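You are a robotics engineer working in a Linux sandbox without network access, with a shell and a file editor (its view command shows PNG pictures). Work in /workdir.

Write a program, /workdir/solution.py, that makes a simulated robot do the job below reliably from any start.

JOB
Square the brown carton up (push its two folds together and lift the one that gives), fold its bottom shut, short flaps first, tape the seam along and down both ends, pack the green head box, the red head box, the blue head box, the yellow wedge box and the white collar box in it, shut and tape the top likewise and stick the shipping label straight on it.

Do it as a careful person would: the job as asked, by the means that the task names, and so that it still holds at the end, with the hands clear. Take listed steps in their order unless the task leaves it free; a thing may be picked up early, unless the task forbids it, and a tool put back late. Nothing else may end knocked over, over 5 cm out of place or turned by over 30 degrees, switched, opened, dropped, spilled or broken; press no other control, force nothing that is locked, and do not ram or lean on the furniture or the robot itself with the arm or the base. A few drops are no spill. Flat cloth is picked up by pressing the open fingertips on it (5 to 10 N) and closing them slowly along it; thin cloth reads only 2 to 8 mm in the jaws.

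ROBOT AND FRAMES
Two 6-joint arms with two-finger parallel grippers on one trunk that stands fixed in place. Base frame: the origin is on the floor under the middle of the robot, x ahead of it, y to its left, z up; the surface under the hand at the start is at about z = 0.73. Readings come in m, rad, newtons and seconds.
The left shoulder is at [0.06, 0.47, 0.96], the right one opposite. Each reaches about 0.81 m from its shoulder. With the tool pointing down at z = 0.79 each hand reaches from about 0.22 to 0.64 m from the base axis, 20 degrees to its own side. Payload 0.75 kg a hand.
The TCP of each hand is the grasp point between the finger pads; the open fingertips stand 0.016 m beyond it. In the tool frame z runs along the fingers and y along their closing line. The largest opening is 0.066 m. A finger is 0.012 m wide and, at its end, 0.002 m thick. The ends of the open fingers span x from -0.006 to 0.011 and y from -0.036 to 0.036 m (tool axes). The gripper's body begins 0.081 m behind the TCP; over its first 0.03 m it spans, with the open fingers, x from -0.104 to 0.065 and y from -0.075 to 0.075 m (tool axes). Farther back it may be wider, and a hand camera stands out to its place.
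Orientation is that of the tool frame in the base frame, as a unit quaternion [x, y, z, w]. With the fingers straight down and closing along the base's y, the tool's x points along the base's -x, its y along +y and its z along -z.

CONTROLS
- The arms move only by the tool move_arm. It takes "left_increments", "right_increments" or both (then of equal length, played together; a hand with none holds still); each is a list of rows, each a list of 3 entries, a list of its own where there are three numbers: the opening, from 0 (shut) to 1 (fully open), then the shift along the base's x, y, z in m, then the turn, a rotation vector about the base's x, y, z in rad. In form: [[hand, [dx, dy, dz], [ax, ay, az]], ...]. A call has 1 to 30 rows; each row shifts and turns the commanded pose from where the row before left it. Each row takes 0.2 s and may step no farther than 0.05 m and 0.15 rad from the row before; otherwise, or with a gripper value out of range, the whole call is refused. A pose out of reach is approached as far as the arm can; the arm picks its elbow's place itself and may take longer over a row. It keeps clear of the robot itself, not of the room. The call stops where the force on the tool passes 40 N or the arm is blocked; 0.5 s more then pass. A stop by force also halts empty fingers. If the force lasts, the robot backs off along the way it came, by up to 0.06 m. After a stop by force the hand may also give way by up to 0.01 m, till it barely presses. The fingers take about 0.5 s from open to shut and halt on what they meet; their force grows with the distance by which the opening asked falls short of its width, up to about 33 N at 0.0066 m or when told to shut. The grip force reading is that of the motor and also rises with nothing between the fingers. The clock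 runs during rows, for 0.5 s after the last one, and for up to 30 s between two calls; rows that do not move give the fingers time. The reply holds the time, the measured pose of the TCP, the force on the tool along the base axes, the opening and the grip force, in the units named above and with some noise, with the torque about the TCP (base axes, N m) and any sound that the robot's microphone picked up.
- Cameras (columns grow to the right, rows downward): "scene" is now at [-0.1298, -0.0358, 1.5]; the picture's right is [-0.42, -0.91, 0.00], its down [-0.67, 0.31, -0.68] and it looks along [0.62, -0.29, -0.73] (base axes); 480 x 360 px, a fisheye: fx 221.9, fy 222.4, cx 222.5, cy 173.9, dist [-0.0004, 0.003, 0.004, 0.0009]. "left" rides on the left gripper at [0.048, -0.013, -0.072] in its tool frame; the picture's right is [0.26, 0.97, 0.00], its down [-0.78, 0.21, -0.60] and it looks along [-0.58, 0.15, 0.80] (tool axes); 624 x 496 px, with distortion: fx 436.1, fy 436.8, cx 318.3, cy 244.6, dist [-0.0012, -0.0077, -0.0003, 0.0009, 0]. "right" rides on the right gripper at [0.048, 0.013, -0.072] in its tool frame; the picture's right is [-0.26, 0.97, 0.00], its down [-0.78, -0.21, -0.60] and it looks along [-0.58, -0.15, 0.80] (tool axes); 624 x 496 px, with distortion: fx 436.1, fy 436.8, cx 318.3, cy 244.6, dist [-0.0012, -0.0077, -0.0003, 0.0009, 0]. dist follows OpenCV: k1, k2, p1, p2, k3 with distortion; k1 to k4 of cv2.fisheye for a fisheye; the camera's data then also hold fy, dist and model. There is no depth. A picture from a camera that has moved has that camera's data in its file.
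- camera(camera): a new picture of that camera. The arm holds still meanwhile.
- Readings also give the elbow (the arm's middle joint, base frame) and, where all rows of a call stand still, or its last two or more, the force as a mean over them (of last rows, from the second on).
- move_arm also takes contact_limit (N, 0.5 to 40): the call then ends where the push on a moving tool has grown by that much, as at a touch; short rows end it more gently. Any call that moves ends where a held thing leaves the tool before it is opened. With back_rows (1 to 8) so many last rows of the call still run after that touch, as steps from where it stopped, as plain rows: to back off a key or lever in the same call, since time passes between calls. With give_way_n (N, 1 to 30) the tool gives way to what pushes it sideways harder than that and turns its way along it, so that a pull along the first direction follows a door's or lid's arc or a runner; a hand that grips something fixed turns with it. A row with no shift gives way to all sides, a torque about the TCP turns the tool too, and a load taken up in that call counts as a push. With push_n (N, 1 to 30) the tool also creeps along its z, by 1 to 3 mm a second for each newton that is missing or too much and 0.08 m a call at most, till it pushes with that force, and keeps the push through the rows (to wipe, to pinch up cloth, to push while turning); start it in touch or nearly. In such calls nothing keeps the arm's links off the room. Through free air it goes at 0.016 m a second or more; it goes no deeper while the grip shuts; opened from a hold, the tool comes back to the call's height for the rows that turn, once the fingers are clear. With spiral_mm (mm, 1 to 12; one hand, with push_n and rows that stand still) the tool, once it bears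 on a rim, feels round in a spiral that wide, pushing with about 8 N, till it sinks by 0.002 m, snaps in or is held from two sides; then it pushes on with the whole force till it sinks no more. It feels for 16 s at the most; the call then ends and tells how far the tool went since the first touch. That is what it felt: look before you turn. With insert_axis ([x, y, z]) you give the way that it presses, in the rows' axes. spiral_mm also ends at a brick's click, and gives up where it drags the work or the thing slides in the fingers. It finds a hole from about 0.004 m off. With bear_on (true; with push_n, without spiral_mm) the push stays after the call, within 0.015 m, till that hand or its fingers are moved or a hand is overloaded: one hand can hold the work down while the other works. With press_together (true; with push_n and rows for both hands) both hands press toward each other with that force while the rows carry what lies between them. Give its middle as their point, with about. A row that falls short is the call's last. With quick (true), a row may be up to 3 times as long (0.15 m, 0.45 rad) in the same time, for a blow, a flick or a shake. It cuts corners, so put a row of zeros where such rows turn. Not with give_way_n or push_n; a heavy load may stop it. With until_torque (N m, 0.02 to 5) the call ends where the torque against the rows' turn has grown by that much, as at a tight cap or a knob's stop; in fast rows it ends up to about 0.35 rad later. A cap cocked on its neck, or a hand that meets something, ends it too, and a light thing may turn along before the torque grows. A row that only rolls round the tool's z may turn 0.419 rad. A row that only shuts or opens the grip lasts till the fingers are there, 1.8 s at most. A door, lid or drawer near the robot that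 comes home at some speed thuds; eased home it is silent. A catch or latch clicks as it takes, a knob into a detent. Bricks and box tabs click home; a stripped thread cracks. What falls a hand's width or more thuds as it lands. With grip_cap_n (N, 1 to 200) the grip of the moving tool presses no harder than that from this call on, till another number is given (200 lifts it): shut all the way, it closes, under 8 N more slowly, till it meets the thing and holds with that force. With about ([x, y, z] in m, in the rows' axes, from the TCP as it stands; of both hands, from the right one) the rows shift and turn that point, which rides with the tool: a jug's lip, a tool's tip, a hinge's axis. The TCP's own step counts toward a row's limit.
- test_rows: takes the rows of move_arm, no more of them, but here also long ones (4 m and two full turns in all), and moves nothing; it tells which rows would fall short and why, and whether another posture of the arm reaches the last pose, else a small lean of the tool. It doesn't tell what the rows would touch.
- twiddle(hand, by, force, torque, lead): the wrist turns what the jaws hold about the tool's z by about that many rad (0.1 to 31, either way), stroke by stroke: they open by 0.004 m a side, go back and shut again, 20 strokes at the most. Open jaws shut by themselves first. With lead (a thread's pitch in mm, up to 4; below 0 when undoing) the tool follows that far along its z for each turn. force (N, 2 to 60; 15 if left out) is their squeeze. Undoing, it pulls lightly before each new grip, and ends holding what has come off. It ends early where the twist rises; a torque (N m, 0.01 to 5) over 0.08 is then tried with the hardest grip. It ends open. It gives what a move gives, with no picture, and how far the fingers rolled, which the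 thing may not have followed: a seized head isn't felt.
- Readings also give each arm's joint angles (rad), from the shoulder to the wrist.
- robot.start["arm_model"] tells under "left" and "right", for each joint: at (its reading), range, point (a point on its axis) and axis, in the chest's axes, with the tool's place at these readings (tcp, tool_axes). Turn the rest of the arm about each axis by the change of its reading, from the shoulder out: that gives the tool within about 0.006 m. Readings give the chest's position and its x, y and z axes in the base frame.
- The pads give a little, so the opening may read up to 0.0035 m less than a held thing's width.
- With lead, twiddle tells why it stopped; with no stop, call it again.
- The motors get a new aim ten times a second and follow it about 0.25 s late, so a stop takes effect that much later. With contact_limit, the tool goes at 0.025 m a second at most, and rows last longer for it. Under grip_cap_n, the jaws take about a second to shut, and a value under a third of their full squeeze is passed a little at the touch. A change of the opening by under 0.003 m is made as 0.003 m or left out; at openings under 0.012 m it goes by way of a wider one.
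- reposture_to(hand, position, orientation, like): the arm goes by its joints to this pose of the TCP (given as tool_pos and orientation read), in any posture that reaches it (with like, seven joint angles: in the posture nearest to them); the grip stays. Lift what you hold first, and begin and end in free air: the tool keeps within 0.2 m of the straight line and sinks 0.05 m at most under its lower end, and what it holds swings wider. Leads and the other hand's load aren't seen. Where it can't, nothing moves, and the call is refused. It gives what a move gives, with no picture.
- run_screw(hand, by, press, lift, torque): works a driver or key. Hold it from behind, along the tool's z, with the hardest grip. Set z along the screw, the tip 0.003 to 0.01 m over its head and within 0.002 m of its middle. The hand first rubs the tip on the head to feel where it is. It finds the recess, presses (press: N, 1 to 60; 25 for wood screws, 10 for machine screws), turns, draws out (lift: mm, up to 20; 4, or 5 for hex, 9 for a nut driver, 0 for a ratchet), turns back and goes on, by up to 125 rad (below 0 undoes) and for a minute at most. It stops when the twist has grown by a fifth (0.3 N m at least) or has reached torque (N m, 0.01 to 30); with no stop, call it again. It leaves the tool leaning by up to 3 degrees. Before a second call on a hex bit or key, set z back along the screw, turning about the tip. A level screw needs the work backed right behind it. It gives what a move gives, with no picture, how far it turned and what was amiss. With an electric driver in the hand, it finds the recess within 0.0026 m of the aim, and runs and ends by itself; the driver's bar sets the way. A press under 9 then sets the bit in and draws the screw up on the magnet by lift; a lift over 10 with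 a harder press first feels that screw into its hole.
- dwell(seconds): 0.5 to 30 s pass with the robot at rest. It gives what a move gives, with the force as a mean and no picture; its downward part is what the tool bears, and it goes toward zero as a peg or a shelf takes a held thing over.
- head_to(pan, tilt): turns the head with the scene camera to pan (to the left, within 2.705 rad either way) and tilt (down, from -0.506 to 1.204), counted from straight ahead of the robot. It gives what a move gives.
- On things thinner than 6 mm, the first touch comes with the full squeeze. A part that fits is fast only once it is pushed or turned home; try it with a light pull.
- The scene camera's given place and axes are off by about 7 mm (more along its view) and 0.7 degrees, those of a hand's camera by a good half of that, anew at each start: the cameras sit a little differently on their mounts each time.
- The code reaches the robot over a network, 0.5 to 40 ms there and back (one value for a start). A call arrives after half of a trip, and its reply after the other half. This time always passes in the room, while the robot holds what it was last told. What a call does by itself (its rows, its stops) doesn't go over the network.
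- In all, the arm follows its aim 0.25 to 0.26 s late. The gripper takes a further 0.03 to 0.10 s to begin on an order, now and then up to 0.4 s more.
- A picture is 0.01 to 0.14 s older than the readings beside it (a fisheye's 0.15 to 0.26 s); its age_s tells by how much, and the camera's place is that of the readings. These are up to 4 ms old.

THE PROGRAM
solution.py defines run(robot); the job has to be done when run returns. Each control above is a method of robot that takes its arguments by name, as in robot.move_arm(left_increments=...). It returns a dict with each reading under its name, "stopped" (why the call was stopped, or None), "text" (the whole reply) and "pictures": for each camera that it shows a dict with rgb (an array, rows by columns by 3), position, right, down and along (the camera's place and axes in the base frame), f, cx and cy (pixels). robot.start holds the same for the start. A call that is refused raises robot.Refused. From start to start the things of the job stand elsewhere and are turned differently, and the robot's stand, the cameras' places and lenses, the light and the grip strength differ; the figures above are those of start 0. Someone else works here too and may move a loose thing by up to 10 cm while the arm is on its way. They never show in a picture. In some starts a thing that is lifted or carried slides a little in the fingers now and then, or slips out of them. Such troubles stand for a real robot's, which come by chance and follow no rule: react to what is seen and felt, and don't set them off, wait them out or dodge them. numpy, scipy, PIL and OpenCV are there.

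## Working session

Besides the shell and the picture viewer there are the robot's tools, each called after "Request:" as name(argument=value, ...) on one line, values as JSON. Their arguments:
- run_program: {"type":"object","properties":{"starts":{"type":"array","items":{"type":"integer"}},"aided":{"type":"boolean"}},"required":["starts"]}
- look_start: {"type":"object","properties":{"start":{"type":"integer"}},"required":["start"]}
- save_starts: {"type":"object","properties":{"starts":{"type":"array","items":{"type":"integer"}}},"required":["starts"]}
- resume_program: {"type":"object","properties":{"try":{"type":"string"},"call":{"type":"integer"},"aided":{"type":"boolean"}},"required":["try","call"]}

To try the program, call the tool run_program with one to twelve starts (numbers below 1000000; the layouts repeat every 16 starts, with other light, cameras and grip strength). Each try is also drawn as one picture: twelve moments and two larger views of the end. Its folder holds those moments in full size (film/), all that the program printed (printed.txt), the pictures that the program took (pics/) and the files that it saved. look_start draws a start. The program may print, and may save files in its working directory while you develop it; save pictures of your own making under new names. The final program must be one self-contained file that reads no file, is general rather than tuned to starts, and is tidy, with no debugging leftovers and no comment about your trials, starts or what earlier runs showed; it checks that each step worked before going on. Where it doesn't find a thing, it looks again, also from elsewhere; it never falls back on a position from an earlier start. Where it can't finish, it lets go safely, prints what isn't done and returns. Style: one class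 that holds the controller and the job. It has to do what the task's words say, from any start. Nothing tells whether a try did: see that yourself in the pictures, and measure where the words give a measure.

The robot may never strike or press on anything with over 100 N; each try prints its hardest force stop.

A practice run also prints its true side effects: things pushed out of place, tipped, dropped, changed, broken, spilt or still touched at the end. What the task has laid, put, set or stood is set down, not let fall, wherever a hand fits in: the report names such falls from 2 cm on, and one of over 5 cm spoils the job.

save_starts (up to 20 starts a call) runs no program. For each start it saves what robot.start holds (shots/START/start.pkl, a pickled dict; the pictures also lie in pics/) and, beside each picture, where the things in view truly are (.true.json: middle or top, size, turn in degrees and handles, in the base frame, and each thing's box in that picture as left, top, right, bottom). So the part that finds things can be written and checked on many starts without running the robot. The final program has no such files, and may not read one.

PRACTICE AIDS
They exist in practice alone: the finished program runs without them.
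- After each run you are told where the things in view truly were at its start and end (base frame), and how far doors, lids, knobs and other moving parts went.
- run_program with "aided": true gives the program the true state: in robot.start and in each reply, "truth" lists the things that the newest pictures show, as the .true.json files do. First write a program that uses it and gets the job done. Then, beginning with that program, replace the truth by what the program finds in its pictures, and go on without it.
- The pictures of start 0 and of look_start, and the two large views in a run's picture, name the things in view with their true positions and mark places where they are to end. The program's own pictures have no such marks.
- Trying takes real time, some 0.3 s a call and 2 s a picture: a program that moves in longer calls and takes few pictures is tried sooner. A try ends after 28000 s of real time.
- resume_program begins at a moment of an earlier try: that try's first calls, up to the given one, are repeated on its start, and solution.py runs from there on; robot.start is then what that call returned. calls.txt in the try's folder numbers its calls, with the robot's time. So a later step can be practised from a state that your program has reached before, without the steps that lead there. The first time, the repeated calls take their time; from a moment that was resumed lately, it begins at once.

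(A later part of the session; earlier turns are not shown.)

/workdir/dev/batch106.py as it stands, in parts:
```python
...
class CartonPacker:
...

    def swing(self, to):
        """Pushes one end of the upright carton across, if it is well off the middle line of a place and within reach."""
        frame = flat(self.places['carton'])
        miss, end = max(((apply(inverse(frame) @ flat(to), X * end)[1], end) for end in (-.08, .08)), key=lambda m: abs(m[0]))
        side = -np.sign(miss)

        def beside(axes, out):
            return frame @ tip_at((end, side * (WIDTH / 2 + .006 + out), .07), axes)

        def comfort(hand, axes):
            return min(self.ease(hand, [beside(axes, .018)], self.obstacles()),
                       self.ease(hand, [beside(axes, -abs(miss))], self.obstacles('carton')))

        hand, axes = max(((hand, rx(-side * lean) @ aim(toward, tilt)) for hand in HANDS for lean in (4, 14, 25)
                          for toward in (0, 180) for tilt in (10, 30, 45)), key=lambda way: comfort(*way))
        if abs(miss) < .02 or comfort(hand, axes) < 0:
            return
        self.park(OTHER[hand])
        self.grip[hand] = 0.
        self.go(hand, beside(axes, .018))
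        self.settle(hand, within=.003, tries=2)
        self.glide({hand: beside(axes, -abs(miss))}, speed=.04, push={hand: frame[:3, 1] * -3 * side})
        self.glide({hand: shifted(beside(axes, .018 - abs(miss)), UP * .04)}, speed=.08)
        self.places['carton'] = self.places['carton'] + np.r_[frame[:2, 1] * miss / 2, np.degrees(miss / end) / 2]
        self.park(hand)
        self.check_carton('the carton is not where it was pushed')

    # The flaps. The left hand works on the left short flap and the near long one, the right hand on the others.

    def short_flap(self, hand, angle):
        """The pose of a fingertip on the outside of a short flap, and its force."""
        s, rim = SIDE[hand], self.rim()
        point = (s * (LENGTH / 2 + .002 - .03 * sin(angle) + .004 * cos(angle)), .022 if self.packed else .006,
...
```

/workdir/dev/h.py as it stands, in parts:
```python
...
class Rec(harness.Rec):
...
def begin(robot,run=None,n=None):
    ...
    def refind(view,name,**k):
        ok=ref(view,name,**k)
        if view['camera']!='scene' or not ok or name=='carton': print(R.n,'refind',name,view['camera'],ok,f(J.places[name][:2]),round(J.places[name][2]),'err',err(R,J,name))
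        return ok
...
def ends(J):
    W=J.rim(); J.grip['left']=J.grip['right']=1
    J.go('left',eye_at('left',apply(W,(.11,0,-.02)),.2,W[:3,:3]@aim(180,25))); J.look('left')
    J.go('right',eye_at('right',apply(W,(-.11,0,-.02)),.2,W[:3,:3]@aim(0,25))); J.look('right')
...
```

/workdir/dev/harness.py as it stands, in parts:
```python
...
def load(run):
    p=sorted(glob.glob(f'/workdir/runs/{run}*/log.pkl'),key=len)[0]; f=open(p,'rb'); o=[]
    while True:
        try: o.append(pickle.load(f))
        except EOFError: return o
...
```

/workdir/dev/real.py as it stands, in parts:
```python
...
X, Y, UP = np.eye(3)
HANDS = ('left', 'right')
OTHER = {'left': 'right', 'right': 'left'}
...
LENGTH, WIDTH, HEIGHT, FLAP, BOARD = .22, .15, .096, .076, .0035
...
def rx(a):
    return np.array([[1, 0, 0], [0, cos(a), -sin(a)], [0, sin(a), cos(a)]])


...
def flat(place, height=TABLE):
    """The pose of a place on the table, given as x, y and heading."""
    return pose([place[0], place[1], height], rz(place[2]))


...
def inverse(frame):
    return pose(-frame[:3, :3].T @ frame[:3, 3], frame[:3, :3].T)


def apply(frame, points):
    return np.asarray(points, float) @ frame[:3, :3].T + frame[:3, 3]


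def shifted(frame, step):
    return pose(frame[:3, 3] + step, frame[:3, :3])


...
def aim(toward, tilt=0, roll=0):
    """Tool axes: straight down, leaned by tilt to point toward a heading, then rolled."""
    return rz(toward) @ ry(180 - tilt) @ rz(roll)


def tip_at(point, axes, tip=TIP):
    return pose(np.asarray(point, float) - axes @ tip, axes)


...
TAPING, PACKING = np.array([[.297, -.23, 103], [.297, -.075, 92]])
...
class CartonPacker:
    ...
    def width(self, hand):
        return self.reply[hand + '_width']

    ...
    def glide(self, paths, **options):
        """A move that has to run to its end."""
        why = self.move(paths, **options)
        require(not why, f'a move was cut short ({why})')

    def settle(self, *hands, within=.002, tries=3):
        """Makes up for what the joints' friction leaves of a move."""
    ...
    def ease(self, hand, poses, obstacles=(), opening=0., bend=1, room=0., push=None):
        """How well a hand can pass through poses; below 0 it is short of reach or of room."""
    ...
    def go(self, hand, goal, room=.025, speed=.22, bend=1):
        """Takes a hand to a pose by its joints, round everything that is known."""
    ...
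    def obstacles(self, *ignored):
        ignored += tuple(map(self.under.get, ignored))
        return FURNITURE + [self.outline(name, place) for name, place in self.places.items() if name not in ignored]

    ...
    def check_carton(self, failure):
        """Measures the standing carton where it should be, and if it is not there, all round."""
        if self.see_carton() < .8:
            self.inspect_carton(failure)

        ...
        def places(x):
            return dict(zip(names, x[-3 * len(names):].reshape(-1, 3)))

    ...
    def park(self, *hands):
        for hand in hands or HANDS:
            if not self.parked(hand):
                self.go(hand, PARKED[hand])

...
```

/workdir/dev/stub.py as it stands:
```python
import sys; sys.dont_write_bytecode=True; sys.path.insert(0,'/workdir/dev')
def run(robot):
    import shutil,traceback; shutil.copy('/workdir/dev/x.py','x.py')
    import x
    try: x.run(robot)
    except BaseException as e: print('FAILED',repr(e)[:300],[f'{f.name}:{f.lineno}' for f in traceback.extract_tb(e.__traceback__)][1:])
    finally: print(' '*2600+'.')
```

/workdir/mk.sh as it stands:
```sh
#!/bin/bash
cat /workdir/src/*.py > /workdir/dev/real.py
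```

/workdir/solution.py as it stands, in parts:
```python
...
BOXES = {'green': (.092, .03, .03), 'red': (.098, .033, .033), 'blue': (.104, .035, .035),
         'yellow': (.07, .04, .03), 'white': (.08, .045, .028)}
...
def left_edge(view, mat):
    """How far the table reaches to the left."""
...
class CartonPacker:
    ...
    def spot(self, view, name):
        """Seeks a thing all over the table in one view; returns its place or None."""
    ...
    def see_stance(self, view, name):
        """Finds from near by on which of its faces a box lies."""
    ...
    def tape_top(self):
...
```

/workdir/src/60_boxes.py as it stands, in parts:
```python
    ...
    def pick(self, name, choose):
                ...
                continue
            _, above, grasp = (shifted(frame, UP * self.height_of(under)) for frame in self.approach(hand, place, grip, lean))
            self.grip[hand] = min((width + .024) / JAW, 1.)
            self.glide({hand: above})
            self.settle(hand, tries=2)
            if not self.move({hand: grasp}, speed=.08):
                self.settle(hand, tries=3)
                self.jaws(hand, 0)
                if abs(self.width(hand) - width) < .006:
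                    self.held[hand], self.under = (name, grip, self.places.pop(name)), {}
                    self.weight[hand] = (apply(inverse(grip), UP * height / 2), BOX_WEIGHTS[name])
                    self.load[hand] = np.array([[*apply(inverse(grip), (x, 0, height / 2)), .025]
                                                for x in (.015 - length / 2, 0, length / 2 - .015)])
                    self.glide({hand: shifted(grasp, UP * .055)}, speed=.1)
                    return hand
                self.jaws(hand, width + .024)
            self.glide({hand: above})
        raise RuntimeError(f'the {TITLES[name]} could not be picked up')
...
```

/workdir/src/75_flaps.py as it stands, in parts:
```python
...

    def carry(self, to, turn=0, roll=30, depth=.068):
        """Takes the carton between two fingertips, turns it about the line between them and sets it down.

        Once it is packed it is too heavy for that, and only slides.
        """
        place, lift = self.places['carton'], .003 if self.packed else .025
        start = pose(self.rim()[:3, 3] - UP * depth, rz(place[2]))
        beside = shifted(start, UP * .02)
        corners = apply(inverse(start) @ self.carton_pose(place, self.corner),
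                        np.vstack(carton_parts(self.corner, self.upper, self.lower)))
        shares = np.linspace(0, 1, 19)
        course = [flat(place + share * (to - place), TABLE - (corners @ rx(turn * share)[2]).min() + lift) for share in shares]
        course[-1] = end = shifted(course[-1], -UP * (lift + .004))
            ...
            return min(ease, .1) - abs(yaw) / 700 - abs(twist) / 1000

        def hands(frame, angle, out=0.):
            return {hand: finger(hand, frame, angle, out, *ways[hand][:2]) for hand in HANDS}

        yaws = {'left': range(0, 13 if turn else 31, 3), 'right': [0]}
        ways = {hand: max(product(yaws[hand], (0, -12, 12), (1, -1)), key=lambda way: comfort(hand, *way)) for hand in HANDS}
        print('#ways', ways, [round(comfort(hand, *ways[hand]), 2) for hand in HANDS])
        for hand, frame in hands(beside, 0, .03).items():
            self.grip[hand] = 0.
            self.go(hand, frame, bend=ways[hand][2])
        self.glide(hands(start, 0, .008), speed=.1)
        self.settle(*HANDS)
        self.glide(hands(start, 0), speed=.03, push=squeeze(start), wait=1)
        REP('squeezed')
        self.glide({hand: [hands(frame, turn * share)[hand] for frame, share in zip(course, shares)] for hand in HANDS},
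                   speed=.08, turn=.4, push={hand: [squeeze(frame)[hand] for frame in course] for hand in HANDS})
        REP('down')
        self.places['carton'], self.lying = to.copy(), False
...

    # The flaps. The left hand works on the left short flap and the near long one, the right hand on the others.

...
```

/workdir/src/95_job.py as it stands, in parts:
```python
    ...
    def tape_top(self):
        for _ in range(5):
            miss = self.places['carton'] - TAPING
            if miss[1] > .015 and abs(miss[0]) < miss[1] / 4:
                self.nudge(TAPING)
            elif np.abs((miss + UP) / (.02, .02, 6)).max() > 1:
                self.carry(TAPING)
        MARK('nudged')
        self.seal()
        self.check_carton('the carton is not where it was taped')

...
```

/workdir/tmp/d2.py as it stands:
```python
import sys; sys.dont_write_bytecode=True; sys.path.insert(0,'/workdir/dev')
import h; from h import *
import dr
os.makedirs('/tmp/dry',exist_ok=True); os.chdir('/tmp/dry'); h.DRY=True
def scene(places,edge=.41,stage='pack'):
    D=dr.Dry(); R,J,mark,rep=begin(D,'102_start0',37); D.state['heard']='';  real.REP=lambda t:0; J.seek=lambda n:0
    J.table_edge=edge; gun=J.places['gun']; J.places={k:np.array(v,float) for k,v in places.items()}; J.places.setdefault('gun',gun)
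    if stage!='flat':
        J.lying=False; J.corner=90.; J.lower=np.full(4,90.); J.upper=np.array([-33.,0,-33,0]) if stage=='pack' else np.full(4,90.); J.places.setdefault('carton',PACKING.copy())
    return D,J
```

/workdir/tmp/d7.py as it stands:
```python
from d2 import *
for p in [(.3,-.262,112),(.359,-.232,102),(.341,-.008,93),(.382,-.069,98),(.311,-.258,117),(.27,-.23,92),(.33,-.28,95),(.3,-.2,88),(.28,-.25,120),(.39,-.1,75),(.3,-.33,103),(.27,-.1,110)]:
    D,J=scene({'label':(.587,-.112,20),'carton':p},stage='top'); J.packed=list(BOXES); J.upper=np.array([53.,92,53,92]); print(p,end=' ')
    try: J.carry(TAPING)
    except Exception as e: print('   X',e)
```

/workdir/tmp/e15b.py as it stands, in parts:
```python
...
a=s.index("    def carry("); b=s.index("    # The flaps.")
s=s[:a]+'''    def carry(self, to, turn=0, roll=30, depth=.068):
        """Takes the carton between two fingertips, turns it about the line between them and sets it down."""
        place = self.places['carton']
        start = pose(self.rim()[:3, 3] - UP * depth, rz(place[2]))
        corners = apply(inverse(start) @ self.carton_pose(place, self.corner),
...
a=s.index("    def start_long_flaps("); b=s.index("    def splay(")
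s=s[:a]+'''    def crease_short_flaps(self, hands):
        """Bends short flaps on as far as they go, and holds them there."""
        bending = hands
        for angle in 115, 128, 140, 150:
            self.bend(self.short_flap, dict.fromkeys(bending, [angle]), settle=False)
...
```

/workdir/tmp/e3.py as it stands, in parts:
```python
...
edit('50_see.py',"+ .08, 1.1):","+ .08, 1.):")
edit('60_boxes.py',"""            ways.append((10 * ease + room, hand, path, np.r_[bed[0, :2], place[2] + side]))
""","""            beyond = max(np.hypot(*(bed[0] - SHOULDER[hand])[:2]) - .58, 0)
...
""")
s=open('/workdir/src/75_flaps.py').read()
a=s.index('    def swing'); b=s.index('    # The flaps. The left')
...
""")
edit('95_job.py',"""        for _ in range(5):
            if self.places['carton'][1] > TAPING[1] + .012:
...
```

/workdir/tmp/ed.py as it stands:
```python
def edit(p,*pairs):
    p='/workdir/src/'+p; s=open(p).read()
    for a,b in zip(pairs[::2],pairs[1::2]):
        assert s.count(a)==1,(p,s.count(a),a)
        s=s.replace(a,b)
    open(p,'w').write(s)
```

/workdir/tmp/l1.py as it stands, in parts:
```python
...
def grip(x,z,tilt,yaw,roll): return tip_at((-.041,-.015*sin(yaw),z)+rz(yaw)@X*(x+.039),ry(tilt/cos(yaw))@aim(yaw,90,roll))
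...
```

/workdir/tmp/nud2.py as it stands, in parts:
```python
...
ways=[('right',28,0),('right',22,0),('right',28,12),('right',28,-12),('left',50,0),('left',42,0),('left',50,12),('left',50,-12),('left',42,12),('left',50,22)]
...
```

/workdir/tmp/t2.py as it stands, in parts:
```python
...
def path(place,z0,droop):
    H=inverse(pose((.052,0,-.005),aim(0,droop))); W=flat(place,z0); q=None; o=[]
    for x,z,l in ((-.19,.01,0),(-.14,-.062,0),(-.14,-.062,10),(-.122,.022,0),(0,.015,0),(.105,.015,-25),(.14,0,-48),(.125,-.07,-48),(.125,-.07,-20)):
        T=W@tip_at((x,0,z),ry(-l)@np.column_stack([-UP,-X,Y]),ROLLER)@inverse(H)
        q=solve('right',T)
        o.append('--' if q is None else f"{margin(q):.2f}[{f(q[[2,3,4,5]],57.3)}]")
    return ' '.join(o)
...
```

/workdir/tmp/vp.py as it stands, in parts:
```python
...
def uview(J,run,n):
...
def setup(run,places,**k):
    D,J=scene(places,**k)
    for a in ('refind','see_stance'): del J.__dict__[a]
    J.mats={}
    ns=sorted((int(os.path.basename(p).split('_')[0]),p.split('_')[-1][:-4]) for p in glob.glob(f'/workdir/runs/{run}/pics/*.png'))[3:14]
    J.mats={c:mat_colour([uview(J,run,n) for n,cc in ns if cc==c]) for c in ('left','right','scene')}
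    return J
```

```bash
cd /workdir/tmp; cat > e4.py <<'E'
from ed import edit
edit('75_flaps.py',"""    # The flaps. The left""",'''    def swing(self, to):
        """Pushes one end of the upright carton across toward the middle line of a place; tells whether a hand could."""
        def beside(axes, out):
            return frame @ tip_at((end, side * (WIDTH / 2 + .006 + out), .07), axes)

        def comfort(hand, axes):
            return min(self.ease(hand, [beside(axes, .018)], self.obstacles()),
                       self.ease(hand, [beside(axes, -abs(miss))], self.obstacles('carton')))

        frame = flat(self.places['carton'])
        misses = [(apply(inverse(frame) @ flat(to), X * end)[1], end) for end in (-.08, .08)]
        for miss, end in sorted(misses, key=lambda item: -abs(item[0])):
            side = -np.sign(miss)
            hand, axes = max(((hand, rx(-side * lean) @ aim(toward, tilt)) for hand in HANDS for lean in (4, 14, 25)
                              for toward in (0, 180) for tilt in (10, 30, 45)), key=lambda way: comfort(*way))
            if abs(miss) > .01 and comfort(hand, axes) > 0:
                break
        else:
            return False
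        print('#swing', hand, axes[:, 2].round(2), round(miss, 3), end, round(comfort(hand, axes), 2))
        self.park(OTHER[hand])
        self.grip[hand] = 0.
        self.go(hand, beside(axes, .018))
        self.settle(hand, within=.003, tries=2)
        self.glide({hand: beside(axes, -abs(miss))}, speed=.04, push={hand: frame[:3, 1] * -3 * side})
        self.glide({hand: shifted(beside(axes, .018 - abs(miss)), UP * .04)}, speed=.08)
        self.places['carton'] = self.places['carton'] + np.r_[frame[:2, 1] * miss / 2, np.degrees(miss / end) / 2]
        self.park(hand)
        self.check_carton('the carton is not where it was pushed')
        return True

    # The flaps. The left''',
"def carry(self, to, turn=0, roll=30, depth=.068):","def carry(self, to, turn=0, roll=30, depth=.068, pushes=3):",
"""        Once it is packed it is too heavy for that, and only slides.
""","""        Once it is packed it is too heavy for that, and only slides. If its ends are out of reach, it is first pushed round.
""",
"""        for hand, frame in hands(beside, 0, .03).items():
            self.grip[hand] = 0.
""","""        ends = hands(beside, 0, .03)
        cramped = min(self.ease(hand, [frame], bend=ways[hand][2]) for hand, frame in ends.items()) < -.04
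        if cramped and pushes and not self.lying and self.swing(np.r_[np.clip(place[0], .31, .35), place[1], 97]):
            self.carry(to, turn, roll, depth, pushes - 1)
            return
        for hand, frame in ends.items():
            self.grip[hand] = 0.
""")
E
python3 e4.py; cd ..; ./mk.sh; cd tmp; python3 d7.py 2>&1 | grep -v "#gap" | cut -c1-200; grep -H "step 12\|step 11" ../runs/100_start8[0-6]/printed.txt; cat ../tmp/../dev/h.py | sed -n '80,130p'
```

```text
(0.3, -0.262, 112) #ways {'left': (27, 12, 1), 'right': (0, 0, 1)} [np.float64(-0.02), 0.1]
(0.359, -0.232, 102) #ways {'left': (9, 12, 1), 'right': (0, 0, 1)} [np.float64(0.04), 0.1]
(0.341, -0.008, 93) #ways {'left': (12, 0, 1), 'right': (0, 0, 1)} [np.float64(0.08), 0.1]
(0.382, -0.069, 98) #ways {'left': (12, 0, 1), 'right': (0, 0, 1)} [np.float64(0.08), 0.1]
(0.311, -0.258, 117) #ways {'left': (30, 12, -1), 'right': (0, 0, 1)} [np.float64(-0.12), 0.1]
#swing right [ 0.17  0.42 -0.89] 0.027 -0.08 0.4
#ways {'left': (18, 12, 1), 'right': (0, 0, 1)} [np.float64(0.02), 0.1]
(0.27, -0.23, 92) #ways {'left': (9, 12, 1), 'right': (0, 0, 1)} [np.float64(0.07), 0.1]
(0.33, -0.28, 95) #ways {'left': (6, 12, -1), 'right': (0, 0, 1)} [np.float64(-0.06), 0.1]
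(0.3, -0.2, 88) #ways {'left': (9, 12, 1), 'right': (0, 0, 1)} [np.float64(0.06), 0.1]
(0.28, -0.25, 120) #ways {'left': (15, 0, 1), 'right': (0, 0, 1)} [np.float64(-0.84), 0.1]
   X the left hand cannot reach [ 0.21 -0.11  0.79]
(0.39, -0.1, 75) #ways {'left': (6, 12, 1), 'right': (0, 0, 1)} [np.float64(-0.07), 0.1]
(0.3, -0.33, 103) #ways {'left': (6, 12, 1), 'right': (0, 0, 1)} [np.float64(-0.08), 0.1]
(0.27, -0.1, 110) #ways {'left': (0, 0, 1), 'right': (0, 0, 1)} [np.float64(-0.14), 0.1]
   X the left hand cannot reach [0.22 0.05 0.79]
../runs/100_start80/printed.txt:== step 11 packing the white box @380 t=687.3 real=936
../runs/100_start80/printed.txt:== step 12 folding the top shut @432 t=780.7 real=1065
../runs/100_start81/printed.txt:== step 11 packing the white box @407 t=733.3 real=992
../runs/100_start81/printed.txt:== step 12 folding the top shut @455 t=823.7 real=1124
../runs/100_start82/printed.txt:== step 11 packing the white box @548 t=965.2 real=1307
../runs/100_start82/printed.txt:== step 12 folding the top shut @603 t=1059.5 real=1465
../runs/100_start84/printed.txt:== step 11 packing the white box @580 t=1057.9 real=1493
../runs/100_start84/printed.txt:== step 12 folding the top shut @630 t=1150.3 real=1652
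../runs/100_start85/printed.txt:== step 11 packing the white box @437 t=743.7 real=1042
../runs/100_start85/printed.txt:== step 12 folding the top shut @485 t=833.2 real=1179
../runs/100_start86/printed.txt:== step 11 packing the white box @491 t=870.9 real=1215
../runs/100_start86/printed.txt:== step 12 folding the top shut @541 t=960.7 real=1343
    if G is None: return 'gun?'
    W=J.rim()
    try: C=harness.true_carton(R)[0]; x=C[:3,0]*np.sign(C[1,0]); W=pose(C[:3,3]+UP*.048,rz(bearing(x)))
    except Exception: pass
    E=J.tool('right')@J.in_hand; g=inverse(W)@G
    return f"roller({f(apply(g,ROLLER))}) psi{np.degrees(np.arctan2(g[0,0],-g[2,0])):.0f} ax({f(g[:3,2],100)}) est-true({f(W[:3,:3].T@(apply(E,ROLLER)-apply(G,ROLLER)))}) held({f((inverse(G)@J.tool('right'))[:3,3])} a{f(difference(turned(aim(0)),inverse(G)@J.tool('right'))[3:],57.3)})"
def boxes(R,J):
    for k in BOXES:
        t=R.T().get(NAMES[k])
        if t and t['centre'][0]<.42 and abs(t['centre'][1]+.075)<.12: print('    ',k,f(apply(inverse(J.rim()),t['centre'])),round(wrap(t['yaw']-J.places['carton'][2],180)),t['tilt'])
def ends(J):
    W=J.rim(); J.grip['left']=J.grip['right']=1
    J.go('left',eye_at('left',apply(W,(.11,0,-.02)),.2,W[:3,:3]@aim(180,25))); J.look('left')
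    J.go('right',eye_at('right',apply(W,(-.11,0,-.02)),.2,W[:3,:3]@aim(0,25))); J.look('right')
_plan=real.plan
def plan_(start,goal,gap,room):
    a,b=gap(start),gap(goal)
    if min(a,b)<-.003: print('#gap',f'{a*1e3:.0f} {b*1e3:.0f}',[f'{f.name}:{f.lineno}' for f in traceback.extract_stack() if 'real' in f.filename][-3:-1])
    return _plan(start,goal,gap,room)
real.plan=plan_
def auto(robot):
    """begin from whichever saved state has this time and these joints"""
    import re
    t=robot.start['time_s']
    if not t: return begin(robot)
    for p in sorted(glob.glob('/workdir/runs/*/printed.txt'))[::-1]:
        for n,tt in re.findall(r'^==.*@(\d+) t=([\d.]+)',open(p).read(),re.M):
            if abs(float(tt)-t)<3:
                s=pickle.load(open(os.path.dirname(p)+f'/state_{n}.pkl','rb'))
                if all(np.abs(np.array(s['reply'][h+'_joint angles'])-robot.start[h+'_joint angles']).max()<.004 for h in HANDS):
                    print('from',p,n); return begin(robot,os.path.basename(os.path.dirname(p)),int(n))
```

```bash
cd /workdir; cat > dev/x.py <<'E'
from h import *
import h
def run(robot):
    R,J,mark,rep=begin(robot,'100_start80',432); J.seal=lambda:print('SEAL at',J.places['carton'])
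    for to in ((.37,-.06,95),(.3,-.262,112),(.33,-.2,90)):
        J.carry(np.array(to)); print('slid to',to,J.places['carton']); J.tape_top(); J.park()
E
cp dev/stub.py solution.py
cat > tmp/v4.py <<'E'
from vp import *
import io,contextlib,re
for st in range(128,140):
    run=f'106_start{st}'; J=setup(run,{'carton':(.297,-.075,92)},edge=.42); J.under={}
    ps=sorted((int(os.path.basename(p).split('_')[0]),p.split('_')[-1][:-4]) for p in glob.glob(f'/workdir/runs/{run}/pics/*.png'))
    first=[n for n,c in ps if c=='scene' and n>20][0]; v=uview(J,run,first); J.table_edge=left_edge(v,J.mats['scene']); J.places['label']=J.spot(v,'label')
    last=None
    for n,c in ps:
        if n<first or n>620: continue
        if c=='scene': last=n; continue
        v=uview(J,run,n); cam=v['pose']; p=cam[:3,3]+cam[:3,2]*.2
        if abs(p[2]-.745)>.02: continue
        sv=uview(J,run,last); J.sizes=dict(BOXES); J.under={}
        for k in BOXES:
            J.places.pop(k,None); q=J.spot(sv,k)
            if q is not None: J.places[k]=q
        near=[k for k in BOXES if k in J.places and np.hypot(*(J.places[k]-p)[:2])<.05]
        if not near: continue
        k=min(near,key=lambda k:np.hypot(*(J.places[k]-p)[:2])); ok=J.refind(v,k)
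        o=io.StringIO()
        with contextlib.redirect_stdout(o): J.see_stance(v,k)
        print(st,n,ok,o.getvalue().strip()[8:60],'SWITCH' if (J.sizes[k],J.under.get(k))!=(BOXES[k],None) else '',flush=True)
E
cd tmp; (timeout 560 python3 v4.py > v4.txt 2>&1 &)
```

```text
(no output)
```

Request:
resume_program(try="100_start80", call=432, aided=true)

```text
start 80: the program ran to its end; ended at 792 s after 6 calls; force stops 1, the hardest at 40 N; side effects: none; picture: runs/107_start80/film.png
truly, at the start (base frame, m): brown carton middle [0.355, -0.14, 0.732], turned -90.0 degrees; green head box middle [0.464, 0.138, 0.745], turned -101.0 degrees; brown carton inside top [0.313, -0.14, 0.808], turned -90.0 degrees; red head box middle [0.269, 0.167, 0.746], turned -108.0 degrees; blue head box middle [0.437, 0.229, 0.747], turned -171.0 degrees; yellow wedge box middle [0.625, 0.069, 0.745], turned 177.0 degrees; white collar box middle [0.55, 0.196, 0.744], turned 10.0 degrees; shipping label middle [0.585, -0.045, 0.805], turned -90.0 degrees; brown carton back top flap middle [0.441, -0.29, 0.741], turned to 0.0 degrees (shut 90.0, open 0.0); brown carton back wall middle [0.355, -0.29, 0.741], turned to 178.0 degrees (shut 90.0, open 0.0); brown carton front top flap middle [0.441, -0.14, 0.732], turned to 0.0 degrees (shut 90.0, open 0.0); brown carton left top flap middle [0.437, -0.105, 0.738], turned to 0.0 degrees (shut 90.0, open 0.0); brown carton left wall middle [0.355, -0.105, 0.738], turned to 2.0 degrees (shut 90.0, open 0.0); brown carton back bottom flap middle [0.269, -0.29, 0.741], turned to 0.0 degrees (shut 90.0, open 0.0); brown carton front bottom flap middle [0.269, -0.14, 0.732], turned to 0.0 degrees (shut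 90.0, open 0.0); brown carton left bottom flap middle [0.273, -0.105, 0.738], turned to 0.0 degrees (shut 90.0, open 0.0)
truly, at the end (base frame, m): brown carton middle [0.347, -0.079, 0.78], turned -90.0 degrees; white collar box middle [0.311, -0.056, 0.784], turned -88.0 degrees; shipping label middle [0.585, -0.045, 0.805], turned -90.0 degrees; brown carton right wall middle [0.271, -0.195, 0.78], turned to 87.4 degrees (shut 90.0, open 0.0); brown carton left wall middle [0.269, 0.029, 0.78], turned to 87.4 degrees (shut 90.0, open 0.0); brown carton right bottom flap middle [0.269, -0.156, 0.735], turned to 89.7 degrees (shut 90.0, open 0.0); brown carton left bottom flap middle [0.271, -0.009, 0.735], turned to 89.7 degrees (shut 90.0, open 0.0); brown carton right top flap middle [0.269, -0.157, 0.82], turned to 96.5 degrees (shut 90.0, open 0.0); brown carton left top flap middle [0.271, -0.009, 0.825], turned to 88.8 degrees (shut 90.0, open 0.0); brown carton back bottom flap middle [0.232, -0.086, 0.732], turned to 90.1 degrees (shut 90.0, open 0.0); brown carton front bottom flap middle [0.309, -0.079, 0.732], turned to 90.1 degrees (shut 90.0, open 0.0); brown carton back wall middle [0.193, -0.086, 0.78], turned to 92.6 degrees (shut 90.0, open 0.0); brown carton back top flap middle [0.224, -0.086, 0.851], turned to 53.0 degrees (shut 90.0, open 0.0); brown carton front top flap middle [0.317, -0.079, 0.851], turned to 52.8 degrees (shut 90.0, open 0.0); label feeder middle [0.611, -0.045, 0.767], turned -90.0 degrees
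truly, parts that move: brown carton back top flap turns from 90 (shut) to 0 (open) degrees: 0 at the start, -64.3 to 90.4 on the way, 53 at the end; brown carton back wall turns from 90 (shut) to 0 (open) degrees: 178 at the start, 45 to 178 on the way, 92.6 at the end; brown carton front top flap turns from 90 (shut) to 0 (open) degrees: 0 at the start, -59.2 to 90.6 on the way, 52.8 at the end; brown carton left top flap turns from 90 (shut) to 0 (open) degrees: 0 at the start, 0 to 105.6 on the way, 88.8 at the end; brown carton left wall turns from 90 (shut) to 0 (open) degrees: 2 at the start, 2 to 135.1 on the way, 87.4 at the end; brown carton back bottom flap turns from 90 (shut) to 0 (open) degrees: 0 at the start, -1.1 to 90.5 on the way, 90.1 at the end; brown carton front bottom flap turns from 90 (shut) to 0 (open) degrees: 0 at the start, 0 to 90.5 on the way, 90.1 at the end; brown carton left bottom flap turns from 90 (shut) to 0 (open) degrees: 0 at the start, 0 to 159 on the way, 89.7 at the end
                                                                                                                                                                                                                                                                                                                                                                                                                                                                                                                                                                                                                                                                                                                                                                                                                                                                                                                                                                                                                                                                                                                                                                                                                                                                                                                                                                                                                          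                                                                                                                                                                                                                                                                                                                                                                                                                                                                                                                                                                                                                                                                                                                                                                                                                                                                                                                                                                                                                                                                                                                                                                        .
```

```bash
cd /workdir; cat runs/107_start80/printed.txt | cut -c1-250 | head -30; cat runs/107_start80/calls.txt | tail -8; cat tmp/v4.txt | cut -c1-90 | awk '{print}' | head -130
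```

```text
#ways {'left': (0, 0, 1), 'right': (0, 0, 1)} [0.1, 0.1]
#gap 85 -41 ['carry:1605']
#gap 17 -41 ['carry:1605']
   [438] stopped: stopped in row 1 (right hand): the force on the tool passed its limit at 40 N (the readings are from after the
FAILED RuntimeError('a move was cut short (stopped in row 1 (right hand): the force on the tool passed its limit at 40 N (the readings are from after the stop); the commanded pose is now the measured one)') ['run:6', 'carry:1607', 'settle:814', 'glid
                                                                                                                                                                                                                                                          
431 780.7 s camera
432 780.9 s camera
433 785.6 s move_arm
434 789.1 s move_arm
435 790.0 s move_arm
436 790.8 s move_arm
437 791.5 s move_arm
438 792.1 s move_arm
128 43 True red 1.1 0.54 [(0.033, 0.033, 0.098), None, array([ 0 
128 52 True red 1.07 0.6 [(0.033, 0.033, 0.098), None, array([   
128 97 True yellow 1.07 0.89 [(0.07, 0.03, 0.04), None, array([  
128 343 True green 1.11 0.55 [(0.03, 0.03, 0.092), None, array([  
128 361 True red 1.13 0.77 [(0.033, 0.033, 0.098), None, array([  
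128 376 True blue 1.09 0.5 [(0.035, 0.035, 0.104), None, array([  
128 395 True yellow 1.19 1.0 [(0.07, 0.03, 0.04), None, array([   
128 421 True yellow 0.9 1.01 [(0.07, 0.03, 0.04), None, array([   SWITCH
128 429 True yellow 0.9 1.02 [(0.07, 0.03, 0.04), None, array([ 0 SWITCH
128 431 True yellow 0.92 1.02 [(0.07, 0.03, 0.04), None, array([  SWITCH
128 449 True white 0.93 0.64 [(0.08, 0.028, 0.045), None, array([ 
128 483 True yellow 0.88 0.92 [(0.07, 0.03, 0.04), None, array([  
128 493 True yellow 0.75 0.89 [(0.07, 0.04, 0.03), 'white', array 
128 495 True yellow 0.76 0.91 [(0.07, 0.03, 0.04), 'white', array 
128 499 True yellow 0.7 1.19 [(0.04, 0.03, 0.07), None, array([   SWITCH
129 41 True red 1.05 0.88 [(0.033, 0.033, 0.098), None, array([  
129 90 True green 0.96 0.58 [(0.03, 0.03, 0.092), None, array([  
129 341 True green 1.11 0.6 [(0.03, 0.03, 0.092), None, array([   
129 359 True red 1.12 0.46 [(0.033, 0.033, 0.098), None, array([  
129 377 True blue 1.14 0.71 [(0.035, 0.035, 0.104), None, array([ 
129 398 True blue 1.16 0.69 [(0.035, 0.035, 0.104), None, array([ 
129 415 True yellow 1.24 0.98 [(0.07, 0.03, 0.04), None, array([  
129 432 True white 1.07 0.88 [(0.08, 0.028, 0.045), None, array([ 
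130 42 True yellow 1.05 1.0 [(0.07, 0.03, 0.04), None, array([ 0 
130 59 True red 1.22 0.19 [(0.033, 0.033, 0.098), None, array([  
130 75 True white 1.31 0.82 [(0.045, 0.028, 0.08), None, array([ 
130 94 True green 1.17 0.69 [(0.03, 0.03, 0.092), None, array([  
130 369 True green 1.24 0.66 [(0.03, 0.03, 0.092), None, array([  
130 387 True red 1.19 0.59 [(0.033, 0.033, 0.098), None, array([  
130 406 True blue 0.95 0.77 [(0.035, 0.035, 0.104), None, array([ 
130 423 True yellow 1.18 0.99 [(0.07, 0.03, 0.04), None, array([  
130 444 True white 1.06 0.84 [(0.08, 0.028, 0.045), None, array([ 
131 42 True red 1.21 0.75 [(0.033, 0.033, 0.098), None, array([  
131 75 True green 1.09 0.22 [(0.03, 0.03, 0.092), None, array([  
131 407 True green 1.09 0.6 [(0.03, 0.03, 0.092), None, array([   
131 425 True red 1.39 0.69 [(0.033, 0.033, 0.098), None, array([0 
131 445 True blue 1.11 0.62 [(0.035, 0.035, 0.104), None, array([ 
131 463 True yellow 1.13 0.98 [(0.07, 0.03, 0.04), None, array([  
131 481 True white 1.11 0.82 [(0.08, 0.028, 0.045), None, array([ 
132 42 True red 1.27 0.66 [(0.033, 0.033, 0.098), None, array([  
132 60 True blue 1.18 0.65 [(0.035, 0.035, 0.104), None, array([ 
133 41 True yellow 1.43 1.12 [(0.04, 0.03, 0.07), None, array([  
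133 57 True white 1.41 1.05 [(0.045, 0.028, 0.08), None, array([ 
133 349 True green 1.12 0.66 [(0.03, 0.03, 0.092), None, array([  
133 367 True red 1.19 0.67 [(0.033, 0.033, 0.098), None, array([  
133 386 True blue 1.23 0.57 [(0.035, 0.035, 0.104), None, array([ 
133 406 True yellow 1.29 0.98 [(0.07, 0.03, 0.04), None, array([  
133 424 True white 1.12 0.79 [(0.08, 0.028, 0.045), None, array([ 
134 42 True blue 0.98 0.86 [(0.035, 0.035, 0.104), None, array([ 
134 58 True yellow 1.05 1.09 [(0.07, 0.03, 0.04), None, array([  
134 74 True green 1.17 0.53 [(0.03, 0.03, 0.092), None, array([  
134 93 True red 1.0 0.73 [(0.033, 0.033, 0.098), None, array([ 0 
134 375 True green 1.06 0.63 [(0.03, 0.03, 0.092), None, array([  
134 397 True red 1.03 0.7 [(0.033, 0.033, 0.098), None, array([ 0 
134 418 True blue 0.94 0.86 [(0.035, 0.035, 0.104), None, array([ 
134 436 True yellow 1.36 1.02 [(0.07, 0.03, 0.04), None, array([  
134 454 True white 1.18 0.84 [(0.08, 0.028, 0.045), None, array([ 
135 42 True yellow 1.2 0.95 [(0.04, 0.03, 0.07), None, array([   
135 59 True white 1.11 0.96 [(0.045, 0.028, 0.08), None, array([ 
135 103 True red 1.22 0.5 [(0.033, 0.033, 0.098), None, array([   
135 118 True blue 1.23 0.59 [(0.035, 0.035, 0.104), None, array([ 
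135 354 True green 1.28 0.56 [(0.03, 0.03, 0.092), None, array([  
135 370 True red 1.03 0.51 [(0.033, 0.033, 0.098), None, array([  
135 391 True blue 1.28 0.94 [(0.035, 0.035, 0.104), None, array([ 
135 411 True yellow 0.96 0.99 [(0.07, 0.03, 0.04), None, array([  
135 427 True white 1.07 0.82 [(0.08, 0.028, 0.045), None, array([ 
136 43 True red 1.13 0.68 [(0.033, 0.033, 0.098), None, array([  
136 62 True blue 1.16 0.71 [(0.035, 0.035, 0.104), None, array([ 
136 81 True green 1.06 0.79 [(0.03, 0.03, 0.092), None, array([  
136 102 True green 1.07 0.59 [(0.03, 0.03, 0.092), None, array([  
136 374 True green 1.13 0.66 [(0.03, 0.03, 0.092), None, array([  
136 390 True red 1.12 0.6 [(0.033, 0.033, 0.098), None, array([   
136 409 True blue 1.01 0.68 [(0.035, 0.035, 0.104), None, array([ 
136 438 True blue 1.04 0.66 [(0.035, 0.035, 0.104), None, array([ 
136 455 True yellow 1.18 0.99 [(0.07, 0.03, 0.04), None, array([  
136 473 True white 1.36 0.85 [(0.08, 0.028, 0.045), None, array([ 
137 42 True green 0.97 0.62 [(0.03, 0.03, 0.092), None, array([  
137 58 True red 1.24 0.52 [(0.033, 0.033, 0.098), None, array([  
137 73 True yellow 1.33 0.99 [(0.07, 0.03, 0.04), None, array([  
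137 413 True green 1.04 0.57 [(0.03, 0.03, 0.092), None, array([  
137 431 True red 1.25 0.66 [(0.033, 0.033, 0.098), None, array([  
137 449 True blue 1.03 0.69 [(0.035, 0.035, 0.104), None, array([ 
137 474 True blue 1.08 0.57 [(0.035, 0.035, 0.104), None, array([ 
137 495 True blue 1.05 0.55 [(0.035, 0.035, 0.104), None, array([ 
137 514 True yellow 1.05 0.89 [(0.07, 0.03, 0.04), None, array([  
138 43 True green 1.12 0.76 [(0.03, 0.03, 0.092), None, array([  
138 61 True red 1.2 0.53 [(0.033, 0.033, 0.098), None, array([   
138 76 True blue 1.0 0.56 [(0.035, 0.035, 0.104), None, array([  
138 108 True white 0.78 0.83 [(0.045, 0.028, 0.08), None, array([ 
138 485 True green 1.02 0.47 [(0.03, 0.03, 0.092), None, array([  
138 504 True red 1.09 0.67 [(0.033, 0.033, 0.098), None, array([  
138 520 True blue 0.97 0.55 [(0.035, 0.035, 0.104), None, array([ 
138 541 True yellow 0.99 1.11 [(0.07, 0.03, 0.04), None, array([  SWITCH
138 556 True white 1.07 0.78 [(0.08, 0.028, 0.045), None, array([ 
139 42 True green 0.99 0.5 [(0.03, 0.03, 0.092), None, array([ 0 
139 59 True yellow 1.13 0.97 [(0.07, 0.03, 0.04), None, array([  
139 422 True green 0.96 0.6 [(0.03, 0.03, 0.092), None, array([   
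139 437 True red 1.1 0.74 [(0.033, 0.033, 0.098), None, array([ 0 
139 458 True red 1.13 0.76 [(0.033, 0.033, 0.098), None, array([  
139 473 True blue 0.96 0.53 [(0.035, 0.035, 0.104), None, array([ 
139 511 True yellow 1.08 1.02 [(0.07, 0.03, 0.04), None, array([  
```

```bash
cd /workdir; ls runs/107_start80 runs/107_start80/film | tr '\n' ' '; python3 - <<'E'
import pickle,glob,numpy as np
p=[x for x in glob.glob('/workdir/runs/107_start80/*.pkl')]; print(p)
f=open(p[0],'rb')
while True:
    try: n,name,kw,r=pickle.load(f)
    except EOFError: break
    print(n,name,*[(h[0],np.round(r[h+'_tool_pos'],3).tolist(),r[h+'_wrist_force']) for h in('left','right')],[np.round(np.sum([x[1] for x in v],0),3).tolist() for k,v in kw.items() if 'incr' in k])
E
python3 -c "
import cv2,glob
fs=sorted(glob.glob('/workdir/runs/107_start80/film/*')); print(fs[-3:]); im=cv2.imread('/workdir/runs/107_start80/film.png'); print(im.shape); cv2.imwrite('/workdir/tmp/a.png',im[im.shape[0]*55//100:])"
```

```text
runs/107_start80: calls.txt film film.png log.pkl pics printed.txt solution.py x.py  runs/107_start80/film: 00_0s.png 01_38s.png 02_66s.png 03_107s.png 04_140s.png 05_196s.png 06_246s.png 07_346s.png 08_428s.png 09_598s.png 10_699s.png 11_792s.png ['/workdir/runs/107_start80/log.pkl']
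433 move_arm ('l', [0.271, 0.08, 0.788], [0.4, -1.2, 1.2]) ('r', [0.307, -0.181, 0.912], [2.1, 2.4, -1.6]) [[0.04, -0.046, -0.148]]
434 move_arm ('l', [0.271, 0.082, 0.788], [1.0, -2.1, 1.1]) ('r', [0.278, -0.24, 0.785], [2.2, 0.4, 0.6]) [[-0.032, -0.061, -0.133]]
435 move_arm ('l', [0.273, 0.062, 0.769], [-2.0, 3.6, 5.0]) ('r', [0.277, -0.222, 0.769], [-4.6, -6.9, 14.8]) [[-0.001, -0.025, -0.02], [0.001, 0.024, -0.02]]
436 move_arm ('l', [0.274, 0.061, 0.769], [-4.9, 10.2, 16.6]) ('r', [0.278, -0.222, 0.769], [-9.0, -12.6, 27.5]) [[-0.002, -0.001, -0.003], [-0.0, 0.002, -0.005]]
437 move_arm ('l', [0.274, 0.06, 0.769], [-7.4, 12.9, 22.8]) ('r', [0.278, -0.222, 0.768], [-13.2, -15.9, 33.3]) [[-0.002, -0.0, -0.003], [-0.0, 0.002, -0.004]]
438 move_arm ('l', [0.274, 0.06, 0.77], [-1.6, 0.9, 3.4]) ('r', [0.278, -0.221, 0.768], [1.0, 0.4, 1.0]) [[-0.003, 0.0, -0.003], [-0.0, 0.002, -0.003]]
['/workdir/runs/107_start80/film/09_598s.png', '/workdir/runs/107_start80/film/10_699s.png', '/workdir/runs/107_start80/film/11_792s.png']
(1000, 1280, 3)
```

View /workdir/tmp/a.png

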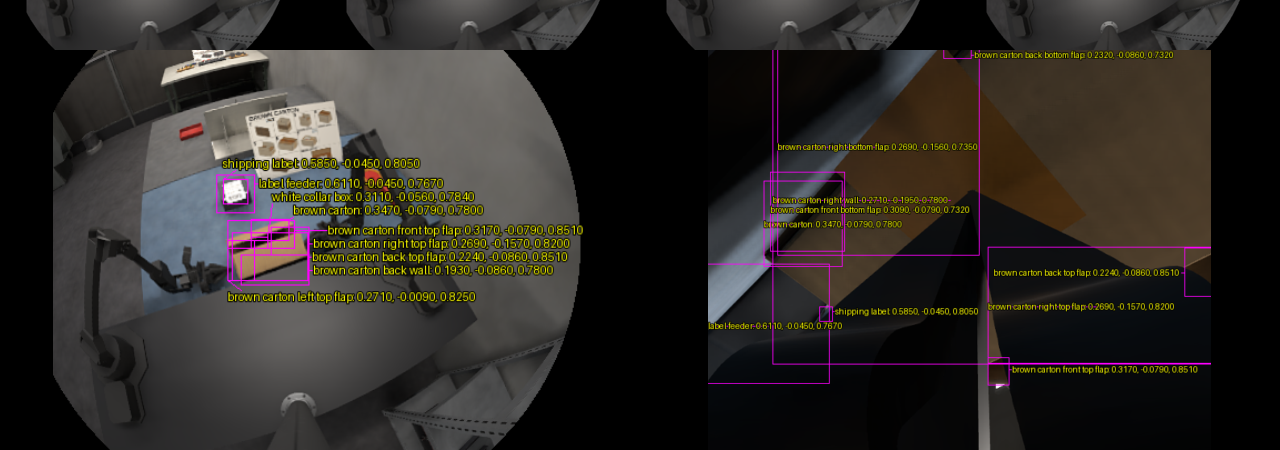

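```bash
cd /workdir/tmp; python3 - <<'E'
from ed import edit
edit('95_job.py',"""            elif np.abs((miss + UP) / (.02, .02, 6)).max() > 1:
                self.carry(TAPING)""","""            elif np.abs((miss + UP) / (.02, .02, 6)).max() > 1:
                self.carry(TAPING, depth=.03)""")
edit('60_boxes.py',"""                if abs(self.width(hand) - width) < .006:
""","""                across, upright = sorted((width, height), key=lambda side: abs(side - .001 - self.width(hand)))
                if abs(self.width(hand) - across) < .006:
                    self.sizes[name], height = (length, across, upright), upright
""")
E
cd ..; ./mk.sh; sed -i 's/J.carry(np.array(to))/J.carry(np.array(to),depth=.03)/' dev/x.py; cd tmp;  sed -i 's/J.carry(TAPING)/J.carry(TAPING,depth=.03)/' d7.py; python3 d7.py 2>&1 | grep -v "#gap" | cut -c1-200
```

```text
(0.3, -0.262, 112) #ways {'left': (27, 0, 1), 'right': (0, 0, 1)} [0.06, 0.1]
(0.359, -0.232, 102) #ways {'left': (12, 0, 1), 'right': (0, 0, 1)} [0.08, 0.1]
(0.341, -0.008, 93) #ways {'left': (12, 0, 1), 'right': (0, 0, 1)} [0.08, 0.1]
(0.382, -0.069, 98) #ways {'left': (12, 0, 1), 'right': (0, 0, 1)} [0.08, 0.1]
(0.311, -0.258, 117) #ways {'left': (30, 12, 1), 'right': (0, 0, 1)} [0.05, 0.1]
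(0.27, -0.23, 92) #ways {'left': (12, 0, 1), 'right': (0, 0, 1)} [0.08, 0.1]
(0.33, -0.28, 95) #ways {'left': (9, 12, 1), 'right': (0, 0, 1)} [np.float64(0.04), 0.1]
(0.3, -0.2, 88) #ways {'left': (12, 0, 1), 'right': (0, 0, 1)} [0.08, 0.1]
(0.28, -0.25, 120) #ways {'left': (15, 0, 1), 'right': (0, 0, 1)} [np.float64(-0.86), 0.1]
   X the left hand cannot reach [ 0.21 -0.11  0.82]
(0.39, -0.1, 75) #ways {'left': (9, 12, 1), 'right': (0, 0, 1)} [np.float64(-0.01), 0.1]
(0.3, -0.33, 103) #ways {'left': (9, 12, 1), 'right': (0, 0, 1)} [np.float64(0.01), 0.1]
(0.27, -0.1, 110) #ways {'left': (0, 0, 1), 'right': (0, 0, 1)} [np.float64(-0.14), 0.1]
   X the left hand cannot reach [0.22 0.05 0.82]
```

Request:
resume_program(try="100_start80", call=432, aided=true)

```text
start 80: the program ran to its end; ended at 937 s after 68 calls; force stops 0; side effects: none; picture: runs/108_start80/film.png
truly, at the start (base frame, m): brown carton middle [0.355, -0.14, 0.732], turned -90.0 degrees; green head box middle [0.464, 0.138, 0.745], turned -101.0 degrees; brown carton inside top [0.313, -0.14, 0.808], turned -90.0 degrees; red head box middle [0.269, 0.167, 0.746], turned -108.0 degrees; blue head box middle [0.437, 0.229, 0.747], turned -171.0 degrees; yellow wedge box middle [0.625, 0.069, 0.745], turned 177.0 degrees; white collar box middle [0.55, 0.196, 0.744], turned 10.0 degrees; shipping label middle [0.585, -0.045, 0.805], turned -90.0 degrees; brown carton back top flap middle [0.441, -0.29, 0.741], turned to 0.0 degrees (shut 90.0, open 0.0); brown carton back wall middle [0.355, -0.29, 0.741], turned to 178.0 degrees (shut 90.0, open 0.0); brown carton front top flap middle [0.441, -0.14, 0.732], turned to 0.0 degrees (shut 90.0, open 0.0); brown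 carton left top flap middle [0.437, -0.105, 0.738], turned to 0.0 degrees (shut 90.0, open 0.0); brown carton left wall middle [0.355, -0.105, 0.738], turned to 2.0 degrees (shut 90.0, open 0.0); brown carton back bottom flap middle [0.269, -0.29, 0.741], turned to 0.0 degrees (shut 90.0, open 0.0); brown carton front bottom flap middle [0.269, -0.14, 0.732], turned to 0.0 degrees (shut 90.0, open 0.0); brown carton left bottom flap middle [0.273, -0.105, 0.738], turned to 0.0 degrees (shut 90.0, open 0.0)
truly, at the end (base frame, m): brown carton middle [0.403, -0.199, 0.78], turned -85.0 degrees; white collar box middle [0.365, -0.18, 0.784], turned -83.0 degrees; shipping label middle [0.585, -0.045, 0.805], turned -90.0 degrees; brown carton left top flap middle [0.322, -0.135, 0.825], turned to 88.8 degrees (shut 90.0, open 0.0); brown carton left wall middle [0.317, -0.098, 0.78], turned to 87.4 degrees (shut 90.0, open 0.0); brown carton back top flap middle [0.281, -0.216, 0.851], turned to 53.0 degrees (shut 90.0, open 0.0); brown carton front top flap middle [0.373, -0.202, 0.851], turned to 52.6 degrees (shut 90.0, open 0.0); brown carton left bottom flap middle [0.322, -0.135, 0.735], turned to 89.7 degrees (shut 90.0, open 0.0); brown carton back wall middle [0.25, -0.219, 0.78], turned to 92.6 degrees (shut 90.0, open 0.0); brown carton right top flap middle [0.331, -0.283, 0.82], turned to 96.5 degrees (shut 90.0, open 0.0); brown carton right wall middle [0.336, -0.32, 0.78], turned to 87.4 degrees (shut 90.0, open 0.0); red tape gun middle [0.439, -0.639, 0.759], turned 0.0 degrees; label feeder middle [0.611, -0.045, 0.767], turned -90.0 degrees
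truly, parts that move: brown carton back top flap turns from 90 (shut) to 0 (open) degrees: 0 at the start, 0 to 53 on the way, 53 at the end; brown carton back wall turns from 90 (shut) to 0 (open) degrees: 178 at the start, 92.6 to 178 on the way, 92.6 at the end; brown carton front top flap turns from 90 (shut) to 0 (open) degrees: 0 at the start, 0 to 52.8 on the way, 52.6 at the end; brown carton left top flap turns from 90 (shut) to 0 (open) degrees: 0 at the start, 0 to 88.8 on the way, 88.8 at the end; brown carton left wall turns from 90 (shut) to 0 (open) degrees: 2 at the start, 2 to 87.4 on the way, 87.4 at the end; brown carton back bottom flap turns from 90 (shut) to 0 (open) degrees: 0 at the start, 0 to 0 on the way, 0 at the end; brown carton front bottom flap turns from 90 (shut) to 0 (open) degrees: 0 at the start, 0 to 0 on the way, 0 at the end; brown carton left bottom flap turns from 90 (shut) to 0 (open) degrees: 0 at the start, 0 to 89.7 on the way, 89.7 at the end
                                                                                                                                                                                                                                                                                                                                                                                                                                                                                                                                                                                                                                                                                                                                                                                                                                                                                                                                                                                                                                                                                                                                                                                                                                                                                                                                                                                                                                                  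                                                                                                                                                                                                                                                                                                                                                                                                                                                                                                                                                                                                                                                                                                                                                                                                                                                                                                                                                                                                                                                                                                                                                .
```

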